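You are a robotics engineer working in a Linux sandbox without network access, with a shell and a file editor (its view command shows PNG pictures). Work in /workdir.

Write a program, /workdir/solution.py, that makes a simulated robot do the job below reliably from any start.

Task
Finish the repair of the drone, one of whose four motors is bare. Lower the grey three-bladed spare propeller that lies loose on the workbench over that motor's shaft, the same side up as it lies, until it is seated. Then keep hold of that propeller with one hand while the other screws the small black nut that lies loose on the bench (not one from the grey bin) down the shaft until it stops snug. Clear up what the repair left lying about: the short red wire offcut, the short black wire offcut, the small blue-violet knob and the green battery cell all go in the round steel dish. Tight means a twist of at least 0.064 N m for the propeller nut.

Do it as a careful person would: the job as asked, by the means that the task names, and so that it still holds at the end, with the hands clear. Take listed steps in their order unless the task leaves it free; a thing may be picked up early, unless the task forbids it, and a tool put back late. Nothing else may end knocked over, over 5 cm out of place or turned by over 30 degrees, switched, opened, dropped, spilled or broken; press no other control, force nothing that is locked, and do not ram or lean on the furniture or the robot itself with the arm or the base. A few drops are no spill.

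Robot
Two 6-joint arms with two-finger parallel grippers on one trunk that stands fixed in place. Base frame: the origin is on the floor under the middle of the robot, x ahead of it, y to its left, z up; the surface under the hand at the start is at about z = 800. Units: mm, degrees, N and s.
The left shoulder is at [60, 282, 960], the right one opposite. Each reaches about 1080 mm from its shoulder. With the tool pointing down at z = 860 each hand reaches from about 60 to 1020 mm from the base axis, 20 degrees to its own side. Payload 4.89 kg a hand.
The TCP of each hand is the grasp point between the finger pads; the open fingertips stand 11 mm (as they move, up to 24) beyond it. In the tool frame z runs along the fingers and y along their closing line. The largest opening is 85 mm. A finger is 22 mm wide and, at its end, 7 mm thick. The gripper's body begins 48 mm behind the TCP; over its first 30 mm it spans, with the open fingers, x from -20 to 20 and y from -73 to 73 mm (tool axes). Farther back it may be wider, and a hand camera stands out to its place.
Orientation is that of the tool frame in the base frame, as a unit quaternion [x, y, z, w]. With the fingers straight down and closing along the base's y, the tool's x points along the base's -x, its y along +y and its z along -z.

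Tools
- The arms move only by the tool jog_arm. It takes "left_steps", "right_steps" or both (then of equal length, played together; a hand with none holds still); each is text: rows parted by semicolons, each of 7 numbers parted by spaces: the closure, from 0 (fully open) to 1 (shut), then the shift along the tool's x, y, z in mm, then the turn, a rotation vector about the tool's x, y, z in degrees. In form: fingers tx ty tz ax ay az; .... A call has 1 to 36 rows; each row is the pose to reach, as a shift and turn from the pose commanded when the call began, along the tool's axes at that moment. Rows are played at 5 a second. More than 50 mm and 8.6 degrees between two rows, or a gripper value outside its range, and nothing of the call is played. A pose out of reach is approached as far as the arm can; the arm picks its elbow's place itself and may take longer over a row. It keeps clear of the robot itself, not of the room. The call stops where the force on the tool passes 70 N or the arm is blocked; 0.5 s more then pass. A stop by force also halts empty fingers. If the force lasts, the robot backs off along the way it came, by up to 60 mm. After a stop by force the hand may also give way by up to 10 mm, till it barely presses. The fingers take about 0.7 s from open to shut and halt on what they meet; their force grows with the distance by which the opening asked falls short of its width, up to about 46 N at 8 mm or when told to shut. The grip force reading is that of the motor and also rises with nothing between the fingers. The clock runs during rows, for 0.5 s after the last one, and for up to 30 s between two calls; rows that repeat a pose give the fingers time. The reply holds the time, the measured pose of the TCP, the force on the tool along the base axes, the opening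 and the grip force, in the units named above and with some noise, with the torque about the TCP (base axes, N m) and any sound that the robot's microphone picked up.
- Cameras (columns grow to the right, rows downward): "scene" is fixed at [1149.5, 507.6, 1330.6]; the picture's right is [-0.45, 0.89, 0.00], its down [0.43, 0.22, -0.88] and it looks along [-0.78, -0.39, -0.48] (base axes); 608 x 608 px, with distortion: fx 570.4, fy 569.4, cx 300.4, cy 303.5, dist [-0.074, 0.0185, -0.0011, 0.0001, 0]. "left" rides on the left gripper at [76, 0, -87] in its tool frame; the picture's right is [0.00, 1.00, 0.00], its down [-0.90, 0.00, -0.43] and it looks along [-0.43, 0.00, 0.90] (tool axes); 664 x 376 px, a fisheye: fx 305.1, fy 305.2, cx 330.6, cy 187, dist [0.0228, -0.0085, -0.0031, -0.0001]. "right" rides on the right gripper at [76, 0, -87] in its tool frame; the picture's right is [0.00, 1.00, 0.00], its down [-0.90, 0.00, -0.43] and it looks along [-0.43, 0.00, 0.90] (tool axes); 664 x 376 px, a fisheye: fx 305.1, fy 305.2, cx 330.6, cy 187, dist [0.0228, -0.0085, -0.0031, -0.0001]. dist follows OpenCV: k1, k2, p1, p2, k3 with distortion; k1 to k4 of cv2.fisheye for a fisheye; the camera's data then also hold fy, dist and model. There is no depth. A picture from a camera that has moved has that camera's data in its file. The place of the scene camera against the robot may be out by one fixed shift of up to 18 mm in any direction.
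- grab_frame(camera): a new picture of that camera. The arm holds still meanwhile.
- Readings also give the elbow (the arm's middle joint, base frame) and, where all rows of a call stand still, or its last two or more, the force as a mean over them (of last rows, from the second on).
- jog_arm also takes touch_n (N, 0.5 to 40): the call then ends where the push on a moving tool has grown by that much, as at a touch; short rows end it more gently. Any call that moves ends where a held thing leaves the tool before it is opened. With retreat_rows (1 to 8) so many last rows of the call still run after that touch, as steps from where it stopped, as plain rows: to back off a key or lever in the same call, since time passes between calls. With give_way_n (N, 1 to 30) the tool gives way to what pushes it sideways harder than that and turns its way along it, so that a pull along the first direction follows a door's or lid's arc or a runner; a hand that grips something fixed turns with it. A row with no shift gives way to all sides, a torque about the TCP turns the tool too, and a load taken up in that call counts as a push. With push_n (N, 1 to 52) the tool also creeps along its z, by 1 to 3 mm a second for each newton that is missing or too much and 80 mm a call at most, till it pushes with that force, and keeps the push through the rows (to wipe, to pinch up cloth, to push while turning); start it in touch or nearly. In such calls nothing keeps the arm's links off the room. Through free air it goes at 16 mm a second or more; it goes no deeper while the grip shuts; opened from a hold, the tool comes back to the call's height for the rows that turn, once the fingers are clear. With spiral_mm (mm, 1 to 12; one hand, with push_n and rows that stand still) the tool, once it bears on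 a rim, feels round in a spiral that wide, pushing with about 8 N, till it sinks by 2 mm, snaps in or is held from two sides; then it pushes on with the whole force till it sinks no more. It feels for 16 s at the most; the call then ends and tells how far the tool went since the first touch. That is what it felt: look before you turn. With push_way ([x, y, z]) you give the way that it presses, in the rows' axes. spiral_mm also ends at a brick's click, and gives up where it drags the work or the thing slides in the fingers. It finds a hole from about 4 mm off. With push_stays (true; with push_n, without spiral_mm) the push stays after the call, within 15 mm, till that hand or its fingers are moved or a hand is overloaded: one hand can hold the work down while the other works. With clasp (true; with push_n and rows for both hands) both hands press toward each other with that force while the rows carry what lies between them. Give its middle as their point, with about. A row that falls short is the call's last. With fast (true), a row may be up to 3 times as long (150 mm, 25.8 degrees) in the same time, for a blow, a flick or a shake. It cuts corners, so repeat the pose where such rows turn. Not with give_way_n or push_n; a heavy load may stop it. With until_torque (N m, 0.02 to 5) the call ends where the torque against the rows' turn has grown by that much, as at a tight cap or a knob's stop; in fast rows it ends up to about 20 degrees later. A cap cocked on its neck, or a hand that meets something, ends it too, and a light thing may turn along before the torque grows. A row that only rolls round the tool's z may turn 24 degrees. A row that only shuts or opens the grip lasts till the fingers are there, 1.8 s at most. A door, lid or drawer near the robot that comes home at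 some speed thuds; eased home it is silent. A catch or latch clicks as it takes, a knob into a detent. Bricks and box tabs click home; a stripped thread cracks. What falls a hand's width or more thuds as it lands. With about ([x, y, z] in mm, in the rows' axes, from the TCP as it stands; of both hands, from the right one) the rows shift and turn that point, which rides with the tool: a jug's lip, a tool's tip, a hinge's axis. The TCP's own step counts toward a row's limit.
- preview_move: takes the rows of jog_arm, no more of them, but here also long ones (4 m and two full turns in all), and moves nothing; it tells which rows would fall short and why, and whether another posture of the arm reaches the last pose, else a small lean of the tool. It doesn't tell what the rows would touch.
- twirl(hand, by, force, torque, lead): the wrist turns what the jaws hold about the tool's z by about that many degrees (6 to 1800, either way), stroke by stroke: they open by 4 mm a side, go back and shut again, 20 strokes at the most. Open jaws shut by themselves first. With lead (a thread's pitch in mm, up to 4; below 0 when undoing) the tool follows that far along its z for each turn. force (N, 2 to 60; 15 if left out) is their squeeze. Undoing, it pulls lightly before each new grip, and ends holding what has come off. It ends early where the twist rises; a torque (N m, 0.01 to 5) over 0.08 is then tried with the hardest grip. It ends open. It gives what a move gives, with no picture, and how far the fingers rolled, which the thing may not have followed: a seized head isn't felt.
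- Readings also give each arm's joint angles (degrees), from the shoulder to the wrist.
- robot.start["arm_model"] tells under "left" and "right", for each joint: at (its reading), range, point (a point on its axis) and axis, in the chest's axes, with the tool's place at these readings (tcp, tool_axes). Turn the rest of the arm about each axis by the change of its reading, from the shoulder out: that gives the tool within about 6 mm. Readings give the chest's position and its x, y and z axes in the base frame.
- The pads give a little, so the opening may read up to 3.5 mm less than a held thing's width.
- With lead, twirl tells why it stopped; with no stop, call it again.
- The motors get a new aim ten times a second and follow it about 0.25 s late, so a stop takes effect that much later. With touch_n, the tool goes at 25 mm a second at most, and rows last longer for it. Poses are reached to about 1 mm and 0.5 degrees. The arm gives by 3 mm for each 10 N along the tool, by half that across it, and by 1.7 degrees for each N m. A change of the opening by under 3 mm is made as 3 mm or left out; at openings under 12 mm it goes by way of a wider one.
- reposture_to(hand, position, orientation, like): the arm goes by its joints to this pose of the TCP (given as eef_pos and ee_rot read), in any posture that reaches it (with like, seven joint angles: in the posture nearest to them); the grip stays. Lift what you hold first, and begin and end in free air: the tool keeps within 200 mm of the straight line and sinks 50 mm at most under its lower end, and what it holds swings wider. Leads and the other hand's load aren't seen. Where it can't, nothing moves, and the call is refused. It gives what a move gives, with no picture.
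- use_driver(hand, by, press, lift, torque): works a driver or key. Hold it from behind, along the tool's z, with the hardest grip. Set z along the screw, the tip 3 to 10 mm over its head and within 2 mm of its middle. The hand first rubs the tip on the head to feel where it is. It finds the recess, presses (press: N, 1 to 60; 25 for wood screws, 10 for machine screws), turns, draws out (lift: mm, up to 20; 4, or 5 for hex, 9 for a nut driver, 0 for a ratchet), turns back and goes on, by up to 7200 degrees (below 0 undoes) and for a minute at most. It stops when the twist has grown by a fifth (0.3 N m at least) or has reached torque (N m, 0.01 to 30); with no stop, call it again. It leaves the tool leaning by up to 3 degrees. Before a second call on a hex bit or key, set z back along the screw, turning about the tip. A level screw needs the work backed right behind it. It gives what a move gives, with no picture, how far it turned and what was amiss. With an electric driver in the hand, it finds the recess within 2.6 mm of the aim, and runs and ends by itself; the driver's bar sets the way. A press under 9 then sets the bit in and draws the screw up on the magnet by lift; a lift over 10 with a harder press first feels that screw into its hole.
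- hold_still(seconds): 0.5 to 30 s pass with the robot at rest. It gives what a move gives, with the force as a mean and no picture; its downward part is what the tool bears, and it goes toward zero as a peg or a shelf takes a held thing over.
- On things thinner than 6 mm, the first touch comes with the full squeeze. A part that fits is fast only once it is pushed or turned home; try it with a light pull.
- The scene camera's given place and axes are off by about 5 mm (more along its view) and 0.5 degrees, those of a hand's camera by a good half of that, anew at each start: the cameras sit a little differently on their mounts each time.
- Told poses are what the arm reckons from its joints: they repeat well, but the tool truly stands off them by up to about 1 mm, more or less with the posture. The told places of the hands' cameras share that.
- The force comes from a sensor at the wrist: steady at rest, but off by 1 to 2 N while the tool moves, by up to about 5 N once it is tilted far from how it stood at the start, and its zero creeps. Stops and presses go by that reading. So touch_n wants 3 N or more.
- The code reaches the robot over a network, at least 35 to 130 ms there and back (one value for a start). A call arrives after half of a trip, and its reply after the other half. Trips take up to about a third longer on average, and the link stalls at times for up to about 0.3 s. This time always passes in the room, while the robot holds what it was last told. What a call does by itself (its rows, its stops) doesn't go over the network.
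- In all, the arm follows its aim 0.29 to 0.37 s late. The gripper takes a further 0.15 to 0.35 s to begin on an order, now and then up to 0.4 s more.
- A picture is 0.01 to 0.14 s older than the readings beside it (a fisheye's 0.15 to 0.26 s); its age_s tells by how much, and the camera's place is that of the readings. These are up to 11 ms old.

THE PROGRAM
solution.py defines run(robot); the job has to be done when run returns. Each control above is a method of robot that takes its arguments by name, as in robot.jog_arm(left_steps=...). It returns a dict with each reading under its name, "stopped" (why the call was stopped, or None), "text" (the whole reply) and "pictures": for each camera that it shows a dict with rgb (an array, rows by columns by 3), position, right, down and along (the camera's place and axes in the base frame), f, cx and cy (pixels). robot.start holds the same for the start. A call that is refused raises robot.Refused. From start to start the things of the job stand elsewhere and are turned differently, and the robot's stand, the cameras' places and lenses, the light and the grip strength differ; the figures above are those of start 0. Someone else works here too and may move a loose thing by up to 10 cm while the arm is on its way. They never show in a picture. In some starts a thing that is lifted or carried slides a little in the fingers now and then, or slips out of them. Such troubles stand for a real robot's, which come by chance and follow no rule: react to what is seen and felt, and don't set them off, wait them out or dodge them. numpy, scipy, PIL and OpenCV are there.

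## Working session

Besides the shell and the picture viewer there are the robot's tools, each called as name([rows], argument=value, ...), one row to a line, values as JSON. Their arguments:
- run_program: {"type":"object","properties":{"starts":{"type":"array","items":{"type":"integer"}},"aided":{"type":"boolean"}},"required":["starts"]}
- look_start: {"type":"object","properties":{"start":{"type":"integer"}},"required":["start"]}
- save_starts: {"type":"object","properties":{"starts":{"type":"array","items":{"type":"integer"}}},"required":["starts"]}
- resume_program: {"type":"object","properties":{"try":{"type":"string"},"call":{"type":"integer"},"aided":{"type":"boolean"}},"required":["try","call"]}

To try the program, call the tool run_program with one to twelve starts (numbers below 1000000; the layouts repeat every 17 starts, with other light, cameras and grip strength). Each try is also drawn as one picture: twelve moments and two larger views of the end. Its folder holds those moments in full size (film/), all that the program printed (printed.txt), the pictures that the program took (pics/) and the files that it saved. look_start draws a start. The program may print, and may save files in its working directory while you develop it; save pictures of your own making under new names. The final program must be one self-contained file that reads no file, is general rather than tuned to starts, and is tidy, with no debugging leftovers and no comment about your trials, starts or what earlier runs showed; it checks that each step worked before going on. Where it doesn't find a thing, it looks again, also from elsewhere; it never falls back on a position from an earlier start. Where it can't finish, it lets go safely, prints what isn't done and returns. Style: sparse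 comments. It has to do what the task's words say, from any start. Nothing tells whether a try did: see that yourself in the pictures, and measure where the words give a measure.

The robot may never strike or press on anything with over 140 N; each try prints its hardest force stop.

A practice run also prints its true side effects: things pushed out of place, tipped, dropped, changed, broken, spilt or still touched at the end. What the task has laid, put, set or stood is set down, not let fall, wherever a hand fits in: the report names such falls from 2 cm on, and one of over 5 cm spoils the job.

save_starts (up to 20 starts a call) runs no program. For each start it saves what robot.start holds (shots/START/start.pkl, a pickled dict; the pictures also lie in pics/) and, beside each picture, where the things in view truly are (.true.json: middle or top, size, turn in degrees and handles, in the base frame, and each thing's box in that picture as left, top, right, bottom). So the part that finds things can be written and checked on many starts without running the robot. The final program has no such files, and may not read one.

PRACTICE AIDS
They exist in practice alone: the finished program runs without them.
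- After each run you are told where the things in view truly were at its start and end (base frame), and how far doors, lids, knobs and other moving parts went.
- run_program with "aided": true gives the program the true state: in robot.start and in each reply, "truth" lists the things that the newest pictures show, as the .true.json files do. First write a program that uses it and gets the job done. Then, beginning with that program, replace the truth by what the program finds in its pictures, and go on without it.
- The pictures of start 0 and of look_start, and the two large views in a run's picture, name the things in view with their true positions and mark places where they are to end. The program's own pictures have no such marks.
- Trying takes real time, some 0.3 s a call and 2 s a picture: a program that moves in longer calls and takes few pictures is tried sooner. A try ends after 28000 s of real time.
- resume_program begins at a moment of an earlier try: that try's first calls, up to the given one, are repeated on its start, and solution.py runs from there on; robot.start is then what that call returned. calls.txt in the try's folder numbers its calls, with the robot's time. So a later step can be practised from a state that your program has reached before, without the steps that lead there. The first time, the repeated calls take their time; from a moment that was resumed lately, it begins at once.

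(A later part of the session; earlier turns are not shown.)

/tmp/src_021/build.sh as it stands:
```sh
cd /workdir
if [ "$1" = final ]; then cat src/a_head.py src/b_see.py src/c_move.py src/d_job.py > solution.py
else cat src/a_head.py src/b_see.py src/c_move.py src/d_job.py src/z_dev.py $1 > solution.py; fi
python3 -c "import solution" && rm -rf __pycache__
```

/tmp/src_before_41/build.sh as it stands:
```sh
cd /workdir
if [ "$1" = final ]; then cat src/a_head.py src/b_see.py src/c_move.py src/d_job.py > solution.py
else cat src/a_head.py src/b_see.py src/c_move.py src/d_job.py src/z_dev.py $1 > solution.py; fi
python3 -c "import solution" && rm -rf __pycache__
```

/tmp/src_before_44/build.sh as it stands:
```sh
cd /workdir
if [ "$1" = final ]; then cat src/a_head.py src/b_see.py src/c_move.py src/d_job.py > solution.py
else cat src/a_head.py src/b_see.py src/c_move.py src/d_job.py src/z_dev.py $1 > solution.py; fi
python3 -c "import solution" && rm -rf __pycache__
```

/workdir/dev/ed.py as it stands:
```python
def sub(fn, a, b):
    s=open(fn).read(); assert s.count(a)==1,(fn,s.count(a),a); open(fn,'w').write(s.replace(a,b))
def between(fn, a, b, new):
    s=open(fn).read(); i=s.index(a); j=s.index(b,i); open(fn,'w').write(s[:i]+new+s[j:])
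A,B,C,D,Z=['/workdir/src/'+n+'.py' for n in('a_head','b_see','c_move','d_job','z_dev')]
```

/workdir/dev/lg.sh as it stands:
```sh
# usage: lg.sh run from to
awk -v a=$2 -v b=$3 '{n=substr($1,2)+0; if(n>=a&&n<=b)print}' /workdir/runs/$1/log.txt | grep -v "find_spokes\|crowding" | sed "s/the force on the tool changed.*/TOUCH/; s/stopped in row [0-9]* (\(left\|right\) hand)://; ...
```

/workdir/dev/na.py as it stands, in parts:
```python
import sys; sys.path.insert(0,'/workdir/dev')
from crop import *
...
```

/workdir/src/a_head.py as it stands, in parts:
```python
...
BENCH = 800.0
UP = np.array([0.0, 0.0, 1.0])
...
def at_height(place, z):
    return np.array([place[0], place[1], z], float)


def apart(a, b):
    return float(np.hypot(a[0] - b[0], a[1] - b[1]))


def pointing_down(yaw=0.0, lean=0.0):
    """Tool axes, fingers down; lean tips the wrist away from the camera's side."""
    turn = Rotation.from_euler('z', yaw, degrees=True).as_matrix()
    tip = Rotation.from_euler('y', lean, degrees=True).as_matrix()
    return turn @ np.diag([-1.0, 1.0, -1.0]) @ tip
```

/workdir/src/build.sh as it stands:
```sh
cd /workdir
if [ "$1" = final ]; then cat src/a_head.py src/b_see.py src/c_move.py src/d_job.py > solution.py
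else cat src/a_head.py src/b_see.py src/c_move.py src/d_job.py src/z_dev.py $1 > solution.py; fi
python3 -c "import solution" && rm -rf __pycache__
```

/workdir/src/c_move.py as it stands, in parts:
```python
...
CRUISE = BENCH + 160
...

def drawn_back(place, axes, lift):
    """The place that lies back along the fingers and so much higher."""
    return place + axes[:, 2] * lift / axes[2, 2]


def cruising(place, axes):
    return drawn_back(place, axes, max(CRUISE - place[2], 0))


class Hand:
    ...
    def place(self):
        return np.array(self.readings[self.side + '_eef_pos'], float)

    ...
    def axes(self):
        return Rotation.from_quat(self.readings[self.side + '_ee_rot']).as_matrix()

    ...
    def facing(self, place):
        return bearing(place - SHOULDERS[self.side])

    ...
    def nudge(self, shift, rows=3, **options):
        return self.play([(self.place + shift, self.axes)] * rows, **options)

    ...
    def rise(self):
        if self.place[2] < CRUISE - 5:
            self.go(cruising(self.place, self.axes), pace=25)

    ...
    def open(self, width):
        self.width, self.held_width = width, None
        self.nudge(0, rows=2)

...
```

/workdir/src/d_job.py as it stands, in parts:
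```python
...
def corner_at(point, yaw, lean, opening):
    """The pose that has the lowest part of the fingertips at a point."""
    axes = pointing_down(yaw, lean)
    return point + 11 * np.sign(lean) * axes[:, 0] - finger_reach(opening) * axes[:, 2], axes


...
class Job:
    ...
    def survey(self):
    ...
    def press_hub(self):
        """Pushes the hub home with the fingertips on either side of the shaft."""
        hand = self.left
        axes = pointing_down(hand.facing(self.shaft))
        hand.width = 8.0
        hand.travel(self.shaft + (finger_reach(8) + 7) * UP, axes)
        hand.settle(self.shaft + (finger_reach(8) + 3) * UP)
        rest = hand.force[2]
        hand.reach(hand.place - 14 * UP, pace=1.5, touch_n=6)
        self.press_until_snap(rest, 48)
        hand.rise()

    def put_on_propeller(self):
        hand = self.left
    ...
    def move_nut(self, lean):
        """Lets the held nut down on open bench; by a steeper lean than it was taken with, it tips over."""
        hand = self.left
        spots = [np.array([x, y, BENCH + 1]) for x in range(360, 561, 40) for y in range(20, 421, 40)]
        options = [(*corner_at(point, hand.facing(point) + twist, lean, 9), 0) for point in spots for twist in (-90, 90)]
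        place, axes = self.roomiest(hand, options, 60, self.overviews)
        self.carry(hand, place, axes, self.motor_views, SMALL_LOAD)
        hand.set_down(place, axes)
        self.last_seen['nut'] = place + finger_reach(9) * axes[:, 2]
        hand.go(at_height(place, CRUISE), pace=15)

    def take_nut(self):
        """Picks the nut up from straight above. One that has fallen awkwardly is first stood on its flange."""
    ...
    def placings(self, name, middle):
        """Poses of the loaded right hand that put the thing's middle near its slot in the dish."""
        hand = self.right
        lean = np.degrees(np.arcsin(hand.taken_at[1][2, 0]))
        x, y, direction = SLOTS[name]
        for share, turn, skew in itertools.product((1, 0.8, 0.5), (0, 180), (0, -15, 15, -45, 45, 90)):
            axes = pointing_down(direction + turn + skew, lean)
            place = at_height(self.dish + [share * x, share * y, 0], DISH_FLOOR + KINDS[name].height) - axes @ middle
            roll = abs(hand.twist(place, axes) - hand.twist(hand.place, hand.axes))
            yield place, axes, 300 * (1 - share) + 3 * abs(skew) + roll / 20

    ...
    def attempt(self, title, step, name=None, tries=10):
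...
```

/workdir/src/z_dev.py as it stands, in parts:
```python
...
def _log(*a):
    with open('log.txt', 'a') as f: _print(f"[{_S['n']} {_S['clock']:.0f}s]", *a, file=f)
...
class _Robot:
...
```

run_program(starts=[207,403,300,401], aided=true)

```text
start 207: the program crashed; ended at 165 s after 116 calls; force stops 0; side effects: nut fr tipped; picture: runs/044_start207/film.png
truly, at the start (base frame, mm): drone motor middle [752.0, -23.0, 859.0], turned to 0.0 degrees (shut 0.0, open 360.0); clockwise spare propeller middle [381.0, 274.0, 805.0], turned -97.0 degrees; lithium cell middle [434.0, -119.0, 809.0], turned 165.0 degrees; steel parts dish middle [478.0, -317.0, 815.0], turned -34.0 degrees; control knob middle [554.0, -132.0, 810.0], turned -176.0 degrees; wire offcut middle [525.0, -80.0, 802.0], turned 8.0 degrees; wire offcut middle [593.0, -220.0, 802.0], turned -91.0 degrees; pitch stick middle [688.0, 264.0, 861.0], turned to 0.0 degrees (shut -28.0, open 28.0); radio power switch middle [684.0, 314.0, 846.0], slid to -0.0 (shut 0.0, open 8.0); throttle stick middle [676.0, 356.0, 858.0], turned to -28.0 degrees (shut -28.0, open 28.0); glass fuse middle [596.0, 200.0, 802.0], turned -90.0 degrees; radio transmitter middle [690.0, 310.0, 821.0], turned -90.0 degrees; arming switch middle [720.0, 372.0, 858.0], turned to -0.0 degrees (shut 0.0, open 40.0); deep kit box catch middle [601.0, -434.0, 854.0], turned to 90.0 degrees (shut 0.0, open 90.0); deep kit box catch middle [636.0, -354.0, 854.0], turned to 90.0 degrees (shut 0.0, open 90.0); servo plug middle [616.0, -438.0, 857.0], turned 167.0 degrees
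truly, at the end (base frame, mm): drone motor middle [752.0, -23.0, 859.0], turned to 0.0 degrees (shut 0.0, open 360.0); clockwise spare propeller middle [381.0, 274.0, 805.0], turned -97.0 degrees; lithium cell middle [434.0, -119.0, 809.0], turned 165.0 degrees; steel parts dish middle [478.0, -317.0, 815.0], turned -34.0 degrees; control knob middle [554.0, -132.0, 810.0], turned -176.0 degrees; wire offcut middle [525.0, -80.0, 802.0], turned 8.0 degrees; wire offcut middle [593.0, -220.0, 802.0], turned -91.0 degrees; test probe middle [716.0, 121.0, 805.0], turned 174.0 degrees; test probe middle [706.0, 65.0, 805.0], turned 177.0 degrees; pitch stick middle [688.0, 264.0, 861.0], turned to 0.0 degrees (shut -28.0, open 28.0); glass fuse middle [596.0, 200.0, 802.0], turned -90.0 degrees; radio power switch middle [684.0, 314.0, 846.0], slid to -0.0 (shut 0.0, open 8.0); red test lead middle [822.0, 227.0, 805.0]; radio transmitter middle [690.0, 310.0, 821.0], turned -90.0 degrees; masking tape middle [490.0, 120.0, 812.0], turned -180.0 degrees; throttle stick middle [676.0, 356.0, 858.0], turned to -28.0 degrees (shut -28.0, open 28.0)
truly, parts that move: drone motor turns from 0 (shut) to 360 (open) degrees: 0 at the start, 0 to 0 on the way, 0 at the end; pitch stick turns from -28 (shut) to 28 (open) degrees: 0 at the start, 0 to 0 on the way, 0 at the end; radio power switch slides from 0 (shut) to 8 (open) mm: -0 at the start, -0 to -0 on the way, -0 at the end; throttle stick turns from -28 (shut) to 28 (open) degrees: -28 at the start, -28 to -28 on the way, -28 at the end; arming switch turns from 0 (shut) to 40 (open) degrees: -0 at the start, -0 to -0 on the way, -0 at the end; deep kit box catch turns from 0 (shut) to 90 (open) degrees: 90 at the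 start, 90 to 90 on the way, 90 at the end; deep kit box catch turns from 0 (shut) to 90 (open) degrees: 90 at the start, 90 to 90 on the way, 90 at the end; deep kit box catch turns from 0 (shut) to 90 (open) degrees: 90 at the start, 90 to 90 on the way, 90 at the end
Traceback (most recent call last):
  File "solution.py", line 1357, in run
    j.last_seen['nut'] = p; h.open(30); h.rise()
                                        ~~~~~~^^
  File "solution.py", line 504, in rise
    self.go(cruising(self.place, self.axes), pace=25)
    ~~~~~~~^^^^^^^^^^^^^^^^^^^^^^^^^^^^^^^^^^^^^^^^^^
  File "solution.py", line 485, in go
    raise OutOfReach('the hand cannot get there')
<run_path>.OutOfReach: the hand cannot get there

start 403: the program ran to its end; ended at 667 s after 534 calls; force stops 0; side effects: nut fr tipped; fuse was pushed out of place; picture: runs/044_start403/film.png
truly, at the start (base frame, mm): drone motor middle [702.0, 27.0, 859.0], turned to 0.0 degrees (shut 0.0, open 360.0); clockwise spare propeller middle [372.0, 435.0, 805.0], turned 158.0 degrees; lithium cell middle [309.0, -16.0, 809.0], turned -27.0 degrees; steel parts dish middle [396.0, -252.0, 815.0], turned -165.0 degrees; control knob middle [474.0, -70.0, 810.0], turned 121.0 degrees; wire offcut middle [413.0, 20.0, 802.0], turned -130.0 degrees; wire offcut middle [533.0, -40.0, 802.0], turned 57.0 degrees; propeller nut middle [651.0, -160.0, 879.0], turned 180.0 degrees; anticlockwise propeller middle [642.0, -147.0, 873.0], turned 180.0 degrees; drone motor middle [651.0, -160.0, 859.0], turned to -0.0 degrees (shut 0.0, open 360.0); deep kit box catch middle [585.0, -304.0, 854.0], turned to 90.0 degrees (shut 0.0, open 90.0); black battery lead middle [773.0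, -168.0, 915.0]; drone battery plug middle [761.0, -167.0, 897.0], turned 166.0 degrees; red battery lead middle [776.0, -175.0, 913.0]; sensor board middle [631.0, -289.0, 833.0], turned -113.0 degrees; drone power socket middle [761.0, -167.0, 885.0], turned 166.0 degrees
truly, at the end (base frame, mm): drone motor middle [702.0, 27.0, 859.0], turned to 0.0 degrees (shut 0.0, open 360.0); clockwise spare propeller middle [372.0, 435.0, 805.0], turned 159.0 degrees; lithium cell middle [309.0, -16.0, 809.0], turned -27.0 degrees; steel parts dish middle [396.0, -252.0, 815.0], turned -165.0 degrees; control knob middle [474.0, -70.0, 810.0], turned 121.0 degrees; wire offcut middle [413.0, 20.0, 802.0], turned -130.0 degrees; wire offcut middle [533.0, -40.0, 802.0], turned 57.0 degrees; deep kit box catch middle [551.0, -385.0, 854.0], turned to 90.0 degrees (shut 0.0, open 90.0); servo plug middle [566.0, -388.0, 857.0], turned 167.0 degrees; servo lead middle [613.0, -436.0, 863.0]; deep kit box catch middle [585.0, -304.0, 854.0], turned to 90.0 degrees (shut 0.0, open 90.0); joystick module middle [612.0, -344.0, 851.0], turned 67.0 degrees; supply power button middle [490.0, -646.0, 829.0], slid to -0.0 (shut 0.0, open 3.0); servo middle [643.0, -439.0, 851.0], turned 173.0 degrees; thumb stick middle [625.0, -350.0, 851.0], turned to -0.0 degrees (shut -25.0, open 25.0); harness wire middle [637.0, -423.0, 840.0]
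truly, parts that move: drone motor turns from 0 (shut) to 360 (open) degrees: 0 at the start, 0 to 0 on the way, 0 at the end; drone motor turns from 0 (shut) to 360 (open) degrees: -0 at the start, -0 to -0 on the way, -0 at the end; deep kit box catch turns from 0 (shut) to 90 (open) degrees: 90 at the start, 90 to 90 on the way, 90 at the end; drone motor turns from 0 (shut) to 360 (open) degrees: 0 at the start, 0 to 0 on the way, 0 at the end; deep kit box catch turns from 0 (shut) to 90 (open) degrees: 90 at the start, 90 to 90 on the way, 90 at the end; servo horn turns from -90 (shut) to 90 (open) degrees: -0 at the start, -0 to -0 on the way, -0 at the end; deep kit box catch turns from 0 (shut) to 90 (open) degrees: 90 at the start, 90 to 90 on the way, 90 at the end; supply power button slides from 0 (shut) to 3 (open) mm: -0 at the start, -0 to -0 on the way, -0 at the end
[176] take nut: it slipped out of the fingers
[177] getting clear: the left hand did not get there (stopped in row 1 (left hand): the held thing left the tool; the commanded pose is now the measured one)
[293] take nut: it slipped out of the fingers
[425] take nut: it is nowhere to be seen
[479] take nut: it is nowhere to be seen
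[533] take nut: it is nowhere to be seen
[534] NOT DONE: take nut

start 300: the program crashed; ended at 300 s after 200 calls; force stops 0; side effects: nut fr tipped; picture: runs/044_start300/film.png
truly, at the start (base frame, mm): drone motor middle [752.0, 27.0, 859.0], turned to 0.0 degrees (shut 0.0, open 360.0); clockwise spare propeller middle [366.0, 348.0, 805.0], turned 151.0 degrees; lithium cell middle [427.0, -88.0, 809.0], turned -58.0 degrees; steel parts dish middle [498.0, -249.0, 815.0], turned -178.0 degrees; control knob middle [609.0, -26.0, 810.0], turned -72.0 degrees; wire offcut middle [570.0, 58.0, 802.0], turned -172.0 degrees; wire offcut middle [654.0, -70.0, 802.0], turned -86.0 degrees; pitch stick middle [688.0, 314.0, 861.0], turned to 0.0 degrees (shut -28.0, open 28.0); radio power switch middle [684.0, 364.0, 846.0], slid to -0.0 (shut 0.0, open 8.0); glass fuse middle [596.0, 250.0, 802.0], turned -90.0 degrees; throttle stick middle [676.0, 406.0, 858.0], turned to -28.0 degrees (shut -28.0, open 28.0); masking tape middle [490.0, 170.0, 812.0], turned 180.0 degrees; radio transmitter middle [690.0, 360.0, 821.0], turned -90.0 degrees; arming switch middle [721.0, 422.0, 858.0], turned to -0.0 degrees (shut 0.0, open 40.0); deep kit box catch middle [635.0, -304.0, 854.0], turned to 90.0 degrees (shut 0.0, open 90.0); propeller nut middle [701.0, -160.0, 879.0], turned 180.0 degrees
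truly, at the end (base frame, mm): drone motor middle [752.0, 27.0, 859.0], turned to 0.0 degrees (shut 0.0, open 360.0); clockwise spare propeller middle [366.0, 348.0, 805.0], turned 151.0 degrees; lithium cell middle [427.0, -88.0, 809.0], turned -58.0 degrees; steel parts dish middle [498.0, -249.0, 815.0], turned -178.0 degrees; control knob middle [609.0, -26.0, 810.0], turned -72.0 degrees; wire offcut middle [570.0, 58.0, 802.0], turned -172.0 degrees; wire offcut middle [654.0, -70.0, 802.0], turned -86.0 degrees; propeller nut middle [571.0, 130.0, 804.0], turned -105.0 degrees; test probe middle [706.0, 115.0, 805.0], turned 177.0 degrees; masking tape middle [490.0, 170.0, 812.0], turned 180.0 degrees; test probe middle [716.0, 171.0, 805.0], turned 174.0 degrees; glass fuse middle [596.0, 250.0, 802.0], turned -90.0 degrees; pitch stick middle [688.0, 314.0, 861.0], turned to 0.0 degrees (shut -28.0, open 28.0); radio power switch middle [684.0, 364.0, 846.0], slid to -0.0 (shut 0.0, open 8.0); radio transmitter middle [690.0, 360.0, 821.0], turned -90.0 degrees; red test lead middle [822.0, 277.0, 805.0]
truly, parts that move: drone motor turns from 0 (shut) to 360 (open) degrees: 0 at the start, 0 to 0 on the way, 0 at the end; pitch stick turns from -28 (shut) to 28 (open) degrees: 0 at the start, 0 to 0 on the way, 0 at the end; radio power switch slides from 0 (shut) to 8 (open) mm: -0 at the start, -0 to -0 on the way, -0 at the end; throttle stick turns from -28 (shut) to 28 (open) degrees: -28 at the start, -28 to -28 on the way, -28 at the end; arming switch turns from 0 (shut) to 40 (open) degrees: -0 at the start, -0 to -0 on the way, -0 at the end; deep kit box catch turns from 0 (shut) to 90 (open) degrees: 90 at the start, 90 to 90 on the way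, 90 at the end; deep kit box catch turns from 0 (shut) to 90 (open) degrees: 90 at the start, 90 to 90 on the way, 90 at the end; supply power button slides from 0 (shut) to 3 (open) mm: -0 at the start, -0 to -0 on the way, -0 at the end
Traceback (most recent call last):
  File "solution.py", line 1357, in run
    j.last_seen['nut'] = p; h.open(30); h.rise()
                                        ~~~~~~^^
  File "solution.py", line 504, in rise
    self.go(cruising(self.place, self.axes), pace=25)
    ~~~~~~~^^^^^^^^^^^^^^^^^^^^^^^^^^^^^^^^^^^^^^^^^^
  File "solution.py", line 485, in go
    raise OutOfReach('the hand cannot get there')
<run_path>.OutOfReach: the hand cannot get there

start 401: the program crashed; ended at 203 s after 124 calls; force stops 0; side effects: nut fr tipped; picture: runs/044_start401/film.png
truly, at the start (base frame, mm): drone motor middle [752.0, 27.0, 859.0], turned to 0.0 degrees (shut 0.0, open 360.0); clockwise spare propeller middle [382.0, 385.0, 805.0], turned -139.0 degrees; lithium cell middle [300.0, -107.0, 809.0], turned -94.0 degrees; steel parts dish middle [409.0, -256.0, 815.0], turned -71.0 degrees; control knob middle [415.0, -110.0, 810.0], turned 25.0 degrees; wire offcut middle [508.0, -18.0, 802.0], turned -84.0 degrees; wire offcut middle [570.0, -207.0, 802.0], turned 47.0 degrees; deep kit box catch middle [635.0, -304.0, 854.0], turned to 90.0 degrees (shut 0.0, open 90.0); propeller nut middle [701.0, -160.0, 879.0], turned 180.0 degrees; anticlockwise propeller middle [692.0, -147.0, 873.0], turned 180.0 degrees; joystick module middle [662.0, -344.0, 851.0], turned 67.0 degrees; thumb stick middle [675.0, -350.0, 851.0], turned to -0.0 degrees (shut -25.0, open 25.0); buzzer middle [705.0, -336.0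, 846.0], turned 170.0 degrees; sensor board middle [681.0, -289.0, 833.0], turned -113.0 degrees; drone motor middle [701.0, -160.0, 859.0], turned to -0.0 degrees (shut 0.0, open 360.0); servo plug middle [616.0, -388.0, 857.0], turned 167.0 degrees
truly, at the end (base frame, mm): drone motor middle [752.0, 27.0, 859.0], turned to 0.0 degrees (shut 0.0, open 360.0); clockwise spare propeller middle [382.0, 385.0, 805.0], turned -139.0 degrees; lithium cell middle [300.0, -107.0, 809.0], turned -94.0 degrees; steel parts dish middle [409.0, -256.0, 815.0], turned -71.0 degrees; control knob middle [415.0, -110.0, 810.0], turned 25.0 degrees; wire offcut middle [508.0, -18.0, 802.0], turned -84.0 degrees; wire offcut middle [570.0, -207.0, 802.0], turned 47.0 degrees; test probe middle [716.0, 171.0, 805.0], turned 174.0 degrees; test probe middle [706.0, 115.0, 805.0], turned 177.0 degrees; pitch stick middle [688.0, 314.0, 861.0], turned to 0.0 degrees (shut -28.0, open 28.0); glass fuse middle [596.0, 250.0, 802.0], turned -90.0 degrees; propeller nut middle [561.0, 48.0, 804.0], turned 85.0 degrees; masking tape middle [490.0, 170.0, 812.0], turned 180.0 degrees; radio power switch middle [684.0, 364.0, 846.0], slid to -0.0 (shut 0.0, open 8.0); red test lead middle [822.0, 277.0, 805.0]; radio transmitter middle [690.0, 360.0, 821.0], turned -90.0 degrees
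truly, parts that move: drone motor turns from 0 (shut) to 360 (open) degrees: 0 at the start, 0 to 0 on the way, 0 at the end; deep kit box catch turns from 0 (shut) to 90 (open) degrees: 90 at the start, 90 to 90 on the way, 90 at the end; thumb stick turns from -25 (shut) to 25 (open) degrees: -0 at the start, -0 to -0 on the way, -0 at the end; drone motor turns from 0 (shut) to 360 (open) degrees: -0 at the start, -0 to -0 on the way, -0 at the end; drone motor turns from 0 (shut) to 360 (open) degrees: 0 at the start, 0 to 0 on the way, 0 at the end; pitch stick turns from -28 (shut) to 28 (open) degrees: 0 at the start, 0 to 0 on the way, 0 at the end; radio power switch slides from 0 (shut) to 8 (open) mm: -0 at the start, -0 to -0 on the way, -0 at the end; throttle stick turns from -28 (shut) to 28 (open) degrees: -28 at the start, -28 to -28 on the way, -28 at the end
Traceback (most recent call last):
  File "solution.py", line 1357, in run
    j.last_seen['nut'] = p; h.open(30); h.rise()
                                        ~~~~~~^^
  File "solution.py", line 504, in rise
    self.go(cruising(self.place, self.axes), pace=25)
    ~~~~~~~^^^^^^^^^^^^^^^^^^^^^^^^^^^^^^^^^^^^^^^^^^
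  File "solution.py", line 485, in go
    raise OutOfReach('the hand cannot get there')
<run_path>.OutOfReach: the hand cannot get there
```

```bash
cd /workdir; for s in 403 300 401 207; do echo == $s; sh dev/lg.sh 044_start$s 41 430 150 | grep "ROUND\|HELD\|eller nut', [0-9]*, [0-9-]*, 80\|nut_top\|agreed\|PRINT\|roomiest\|held thing" | sed "s/TRUTH.*('eller nut', \([0-9]*, [0-9-]*, 80[^)]*\)).*/T \1/"; done
```

```text
== 403
[41 61s] ROUND 0
[52 80s] agreed (nut) -> S([520.02  -0.36 802.  ] a63 s3.00)
[53 80s] roomiest () -> ([520.02  -0.36 826.11],yaw-45/lean0)
[61 96s] HELD 8.1
[67 106s] ROUND 1
[86 119s] T 476, 423, 804, -38.0, 95
[93 128s] agreed (nut) -> S([475.53 423.   802.  ] a-29 s3.00)
[93 128s] nut_top () -> [-0.5  -0.86 -0.09]
[94 128s] roomiest () -> ([473.53 419.53 826.1 ],yaw60/lean0)
[105 147s] roomiest () -> ([555.67 124.76 822.85],yaw-106/lean60)
[115 167s] T 558, 134, 803, -132.0, 0
[122 176s] agreed (nut) -> S([557.63 133.44 802.  ] a43 s3.00)
[122 176s] nut_top () -> [0. 0. 1.]
[123 176s] roomiest () -> ([557.63 133.44 826.11],yaw0/lean0)
[131 192s] HELD 8.1
[137 202s] ROUND 2
[140 204s] T 422, 81, 804, -174.0, 95
[163 224s] agreed (nut) -> S([421.25  80.88 802.  ] a26 s3.00)
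[163 224s] nut_top () -> [-0.   -1.   -0.09]
[164 224s] roomiest () -> ([421.25  76.88 826.1 ],yaw90/lean0)
[174 243s] roomiest () -> ([555.67 124.76 822.85],yaw-106/lean60)
[176 247s] PRINT take nut: it slipped out of the fingers
[177 248s]   l  [476.7, 19.2, 880.7] F [-1.1, 0.7, -1.3] op 4.4  the held thing left the tool
[177 248s] PRINT getting clear: the left hand did not get there ( the held thing left the tool
[182 252s] T 391, -2, 804, 4.0, 95
[189 261s] agreed (nut) -> S([390.72  -1.32 802.  ] a41 s3.00)
[189 261s] nut_top () -> [ 0.26 -0.96 -0.09]
[190 261s] roomiest () -> ([391.76  -5.19 826.1 ],yaw75/lean0)
[200 280s] roomiest () -> ([555.67 124.76 822.85],yaw-106/lean60)
[210 300s] T 552, 139, 804, -94.0, 95
[217 308s] agreed (nut) -> S([551.79 138.75 802.  ] a59 s3.00)
[217 308s] nut_top () -> [-0.96  0.26 -0.09]
[218 308s] roomiest () -> ([547.93 139.79 826.1 ],yaw-15/lean0)
[227 325s] roomiest () -> ([555.67 124.76 822.85],yaw-106/lean60)
[236 343s] T 559, 138, 803, 110.0, 0
[243 351s] agreed (nut) -> S([559.16 137.52 802.  ] a52 s3.00)
[243 351s] nut_top () -> [0. 0. 1.]
[244 351s] roomiest () -> ([559.16 137.52 826.11],yaw0/lean0)
[252 368s] HELD 8.1
[258 379s] ROUND 3
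[277 392s] T 471, 349, 804, 126.0, 95
[284 400s] agreed (nut) -> S([471.3  348.79 802.  ] a-62 s3.00)
[284 400s] nut_top () -> [-0.86 -0.5  -0.09]
[285 400s] roomiest () -> ([467.83 346.79 826.1 ],yaw30/lean0)
[293 416s]   l  [467.4, 346.6, 861.4] F [-0.1, -0.2, -0.3] op 3.3  the held thing left the tool
[293 416s] PRINT take nut: it slipped out of the fingers
[298 421s] T 481, 408, 804, 25.0, 95
[305 429s] agreed (nut) -> S([481.23 407.87 802.  ] a57 s3.00)
[305 429s] nut_top () -> [-0.5   0.86 -0.09]
[306 429s] roomiest () -> ([479.23 411.34 826.1 ],yaw-60/lean0)
[315 445s] roomiest () -> ([555.67 124.76 822.85],yaw-106/lean60)
[324 463s] T 559, 137, 803, 15.0, 0
[331 472s] agreed (nut) -> S([558.6  136.47 802.  ] a61 s3.00)
[331 472s] nut_top () -> [0. 0. 1.]
[332 472s] roomiest () -> ([558.6  136.47 826.11],yaw0/lean0)
[341 490s] HELD 8.1
[347 499s] ROUND 4
[350 501s] T 540, 256, 803, -128.0, 0
[357 510s] agreed (nut) -> S([539.5  255.74 802.  ] a68 s3.00)
[357 510s] nut_top () -> [0. 0. 1.]
[358 510s] roomiest () -> ([539.5  255.74 826.11],yaw0/lean0)
[366 526s] HELD 8.1
[372 536s] ROUND 5
[425 577s] PRINT take nut: it is nowhere to be seen
== 300
[41 60s] ROUND 0
[52 78s] agreed (nut) -> S([569.67  -0.53 802.  ] a31 s3.00)
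[53 78s] roomiest () -> ([569.67  -0.53 826.11],yaw0/lean0)
[61 94s] HELD 8.1
[67 105s] ROUND 1
[70 107s] T 544, 57, 804, 118.0, 95
[77 116s] agreed (nut) -> S([544.6   56.25 802.  ] a-72 s3.00)
[77 116s] nut_top () -> [-0.7  -0.7  -0.09]
[78 116s] roomiest () -> ([541.77  53.43 826.1 ],yaw30/lean0)
[89 134s] roomiest () -> ([433.16  85.72 822.85],yaw-116/lean60)
[100 157s] T 436, 97, 803, -44.0, 0
[107 166s] agreed (nut) -> S([435.68  96.71 802.  ] a20 s3.00)
[107 166s] nut_top () -> [0. 0. 1.]
[108 166s] roomiest () -> ([435.68  96.71 826.11],yaw-90/lean0)
[116 181s] HELD 8.1
[122 191s] ROUND 2
[125 193s] T 490, 353, 804, -179.0, 95
[153 219s] agreed (nut) -> S([490.1 352.9 802. ] a-74 s3.00)
[153 219s] nut_top () -> [-0.   -1.   -0.09]
[154 219s] roomiest () -> ([490.1 348.9 826.1],yaw90/lean0)
[164 237s] roomiest () -> ([433.16  85.72 822.85],yaw-116/lean60)
[176 263s] T 438, 95, 803, -26.0, 0
[183 272s] agreed (nut) -> S([437.75  95.16 802.  ] a30 s3.00)
[183 272s] nut_top () -> [0. 0. 1.]
[184 272s] roomiest () -> ([437.75  95.16 826.11],yaw15/lean0)
[193 290s] HELD 8.9
== 401
[41 64s] ROUND 0
[52 84s] agreed (nut) -> S([570.77   0.41 802.  ] a32 s3.00)
[53 84s] roomiest () -> ([570.77   0.41 826.11],yaw0/lean0)
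[61 102s] HELD 7.9
[67 112s] ROUND 1
[70 115s] T 601, 11, 803, -45.0, 180
[80 127s] agreed (nut) -> S([601.88  11.44 802.  ] a31 s3.00)
[80 127s] nut_top () -> [ 0.  0. -1.]
[81 127s] roomiest () -> ([601.88  11.44 826.11],yaw-90/lean0)
[90 144s] roomiest () -> ([433.16  85.72 822.85],yaw-116/lean60)
[101 166s] T 436, 89, 803, 17.0, 0
[108 174s] agreed (nut) -> S([436.96  89.27 802.  ] a30 s3.00)
[108 174s] nut_top () -> [0. 0. 1.]
[109 174s] roomiest () -> ([436.96  89.27 826.11],yaw-30/lean0)
[117 192s] HELD 7.9
== 207
[42 63s] ROUND 0
[53 82s] agreed (nut) -> S([569.51 -49.84 802.  ] a29 s3.00)
[54 82s] roomiest () -> ([569.51 -49.84 826.11],yaw0/lean0)
[62 98s] HELD 7.9
[68 108s] ROUND 1
[71 110s] T 420, 75, 803, -151.0, 0
[99 136s] agreed (nut) -> S([420.35  74.92 802.  ] a25 s3.00)
[99 136s] nut_top () -> [0. 0. 1.]
[100 136s] roomiest () -> ([420.35  74.92 826.11],yaw30/lean0)
[109 154s] HELD 7.9
```

```bash
cd /workdir; sh dev/lg.sh 044_start403 100 113 150;echo; sh dev/lg.sh 044_start403 170 177 190; echo; sh dev/lg.sh 044_start403 196 208 150; echo;  sh dev/lg.sh 044_start403 290 294 150; echo; sh dev/lg.sh 044_start401 85 99 150
```

```text
[100 140s]   l t8 [474.2, 419.0, 829.0] F [0.0, -0.2, 0.5] op 20.0
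[101 142s]   l t8 [473.1, 419.4, 829.1] F [-0.2, 0.0, 0.4] op 20.0
[102 143s]   l t6 [473.2, 419.6, 826.2] F [-0.4, 0.0, 0.2] op 20.0
[103 145s]   l  [473.2, 419.6, 826.3] F [-0.3, 0.0, 0.4] op 10.4
[104 147s]   l  [473.1, 419.0, 871.3] F [0.2, 0.2, -0.4] op 10.4
[105 147s] roomiest () -> ([555.67 124.76 822.85],yaw-106/lean60)
[105 147s] carry from [473.1 419.  871.3]
[107 152s]   l  [525.5, 92.6, 870.6] F [-0.8, 1.0, -0.3] op 10.4
[108 154s]   l  [532.2, 43.9, 871.9] F [-0.1, 1.3, 0.1] op 10.4
[108 154s] carry to [532.2  43.9 871.9]
[109 159s]   l t7 [556.6, 124.9, 828.0] F [-0.2, 0.2, 0.1] op 10.4
[110 160s]   l t5 [555.6, 125.3, 822.4] F [0.1, 0.6, 0.3] op 10.4
[111 162s]   l  [555.6, 125.3, 822.5] F [-0.4, 0.8, 0.0] op 18.5

[170 237s]   l t8 [421.1, 76.5, 829.8] F [-0.4, 0.0, 1.1] op 20.0
[171 239s]   l t6 [421.3, 76.8, 826.2] F [-0.3, -0.4, 0.4] op 20.0
[172 240s]   l  [421.3, 76.8, 826.2] F [-0.1, -0.3, 0.8] op 10.4
[173 243s]   l  [420.8, 77.0, 871.0] F [-0.1, 0.0, -0.4] op 10.4
[174 243s] roomiest () -> ([555.67 124.76 822.85],yaw-106/lean60)
[174 243s] carry from [420.8  77.  871. ]
[176 247s]   l  [470.0, 20.9, 870.7] F [-0.5, 0.6, -0.9] op 3.3
[176 247s] PRINT take nut: it slipped out of the fingers
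[177 248s]   l  [476.7, 19.2, 880.7] F [-1.1, 0.7, -1.3] op 4.4  the held thing left the tool
[177 248s] PRINT getting clear: the left hand did not get there ( the held thing left the tool

[196 274s]   l t8 [391.9, -5.4, 830.0] F [-0.4, 0.0, 0.8] op 20.0
[197 276s]   l t6 [391.9, -5.4, 825.9] F [0.0, -0.2, 0.4] op 20.0
[198 278s]   l  [391.8, -5.4, 826.2] F [-0.9, 0.0, 0.8] op 9.2
[199 280s]   l  [391.3, -5.1, 870.8] F [-0.3, 0.2, -0.4] op 9.2
[200 280s] roomiest () -> ([555.67 124.76 822.85],yaw-106/lean60)
[200 280s] carry from [391.3  -5.1 870.8]
[202 285s]   l  [510.2, 36.2, 870.4] F [-0.8, 1.3, -0.8] op 9.2
[203 287s]   l  [532.6, 44.7, 871.1] F [-0.7, 0.5, 0.1] op 9.2
[203 287s] carry to [532.6  44.7 871.1]
[204 291s]   l t7 [556.2, 124.5, 828.2] F [-0.7, 0.3, 0.6] op 9.2
[205 293s]   l t5 [555.2, 124.9, 823.3] F [-0.4, 0.5, 0.7] op 9.2
[206 295s]   l  [555.2, 124.9, 823.4] F [-0.4, 0.7, 0.5] op 17.0

[290 412s]   l t8 [467.7, 346.6, 829.1] F [-0.2, 0.1, 0.7] op 19.6
[291 413s]   l t6 [468.1, 346.7, 826.3] F [-0.1, -0.4, 0.9] op 19.6
[292 415s]   l  [468.4, 346.2, 828.5] F [-0.3, -2.1, 6.4] op 9.2
[293 416s]   l  [467.4, 346.6, 861.4] F [-0.1, -0.2, -0.3] op 3.3  the held thing left the tool
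[293 416s] PRINT take nut: it slipped out of the fingers

[85 137s]   l t8 [601.8, 11.6, 834.5] F [0.1, -0.4, 0.5] op 20.2
[86 138s]   l t8 [601.8, 11.4, 829.5] F [0.1, -0.6, 0.5] op 20.2
[87 140s]   l t6 [601.7, 11.5, 825.6] F [0.2, -0.6, 0.6] op 20.2
[88 142s]   l  [601.7, 11.5, 825.6] F [0.1, -0.4, 0.5] op 9.4
[89 144s]   l  [602.7, 12.0, 871.3] F [0.0, -0.3, -0.3] op 9.4
[90 144s] roomiest () -> ([433.16  85.72 822.85],yaw-116/lean60)
[90 144s] carry from [602.7  12.  871.3]
[92 146s]   l  [602.6, 11.8, 896.1] F [0.0, -0.4, -0.4] op 9.4
[93 149s]   l  [378.0, -29.2, 896.5] F [1.4, 1.0, -0.9] op 9.4
[93 149s] carry to [378.  -29.2 896.5]
[94 154s]   l t7 [416.1, 50.7, 848.9] F [1.0, 0.2, -0.5] op 9.4
[95 156s]   l t7 [432.7, 85.7, 828.9] F [0.7, 0.2, -0.9] op 9.4
[96 158s]   l t5 [433.4, 86.1, 822.7] F [0.9, 0.6, -0.9] op 9.4
[97 160s]   l  [433.3, 86.0, 822.8] F [1.0, 0.9, -0.9] op 17.3
```

```bash
cd /workdir; cat > /tmp/p.py <<'EOF'
import sys; sys.path.insert(0,'/workdir/dev')
from ed import *
between(C, "def drawn_back", "def cruising", '''def drawn_back(place, axes, lift):
    """The place so much higher, back along the fingers unless they lie nearly level."""
    return place + lift * (axes[:, 2] / axes[2, 2] if axes[2, 2] < -0.55 else UP)


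''')
sub(D, "        hand.go(at_height(place, CRUISE), pace=15)\n\n    def take_nut", "        hand.rise()\n\n    def take_nut")
sub(D, "        options = [(*corner_at(point, hand.facing(point) + twist, lean, 9), 0) for point in spots for twist in (-90, 90)]\n",
 "        options = [(*corner_at(point, hand.facing(point) + twist, lean, 9), 0)\n                   for point in spots for twist in (-90, 90)]\n")
sub(D, "        lean = np.degrees(np.arcsin(hand.taken_at[1][2, 0]))\n", "")
sub(D, "pointing_down(direction + turn + skew, lean)", "pointing_down(direction + turn + skew, hand.lean)")
EOF
python3 /tmp/p.py
cat > dev/e26.py <<'EOF'

def run(robot):
    j = Job(_Robot(robot)); j.survey(); h = j.left
    k0 = int(abs(robot.start['left_eef_pos'][0]) * 10) % 6
    todo = [(k0 + i) % 6 for i in (0, 2, 3)]
    go = h.go
    def drop():
        _log('DROP', todo[0], h.place - at_height(j.shaft, BENCH)); todo.pop(0)
        w, held = h.width, h.held_width
        h.open(30); h.width = w; h.held_width = held; h.nudge(0, rows=4)
    def g(place, axes=None, **k):
        if todo and h.held_width and 11 < h.held_width < 14.5 and j.shaft is not None:
            d0, d1, z = apart(h.place, j.shaft), apart(place, j.shaft), place[2]
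            ax = h.axes if axes is None else axes
            c = todo[0]
            if c == 0 and z > 915 and d1 > 100: go(place, axes, **k); drop()
            if c == 1 and z > 915 and 25 < d1 < 70: go(place, axes, **k); drop()
            if c == 2 and z > 915 and d1 < 10: go(place, axes, **k); drop()
            if c == 3 and z > 915 and 25 < d1 < 70: go((place + h.place) / 2, axes, **k); drop()
            if c == 4 and z < 915 and d1 > 200 and apart(place, h.place) > 50: go(place, axes, **k); drop()
            if c == 5 and z > 915 and d1 < 10: go((place + h.place) / 2, axes, **k); drop()
        go(place, axes, **k)
    h.go = g
    j.attempt('fit the propeller', j.fit_propeller, 'propeller', 8)
EOF
sh src/build.sh dev/e26.py
```

```text
(no output)
```

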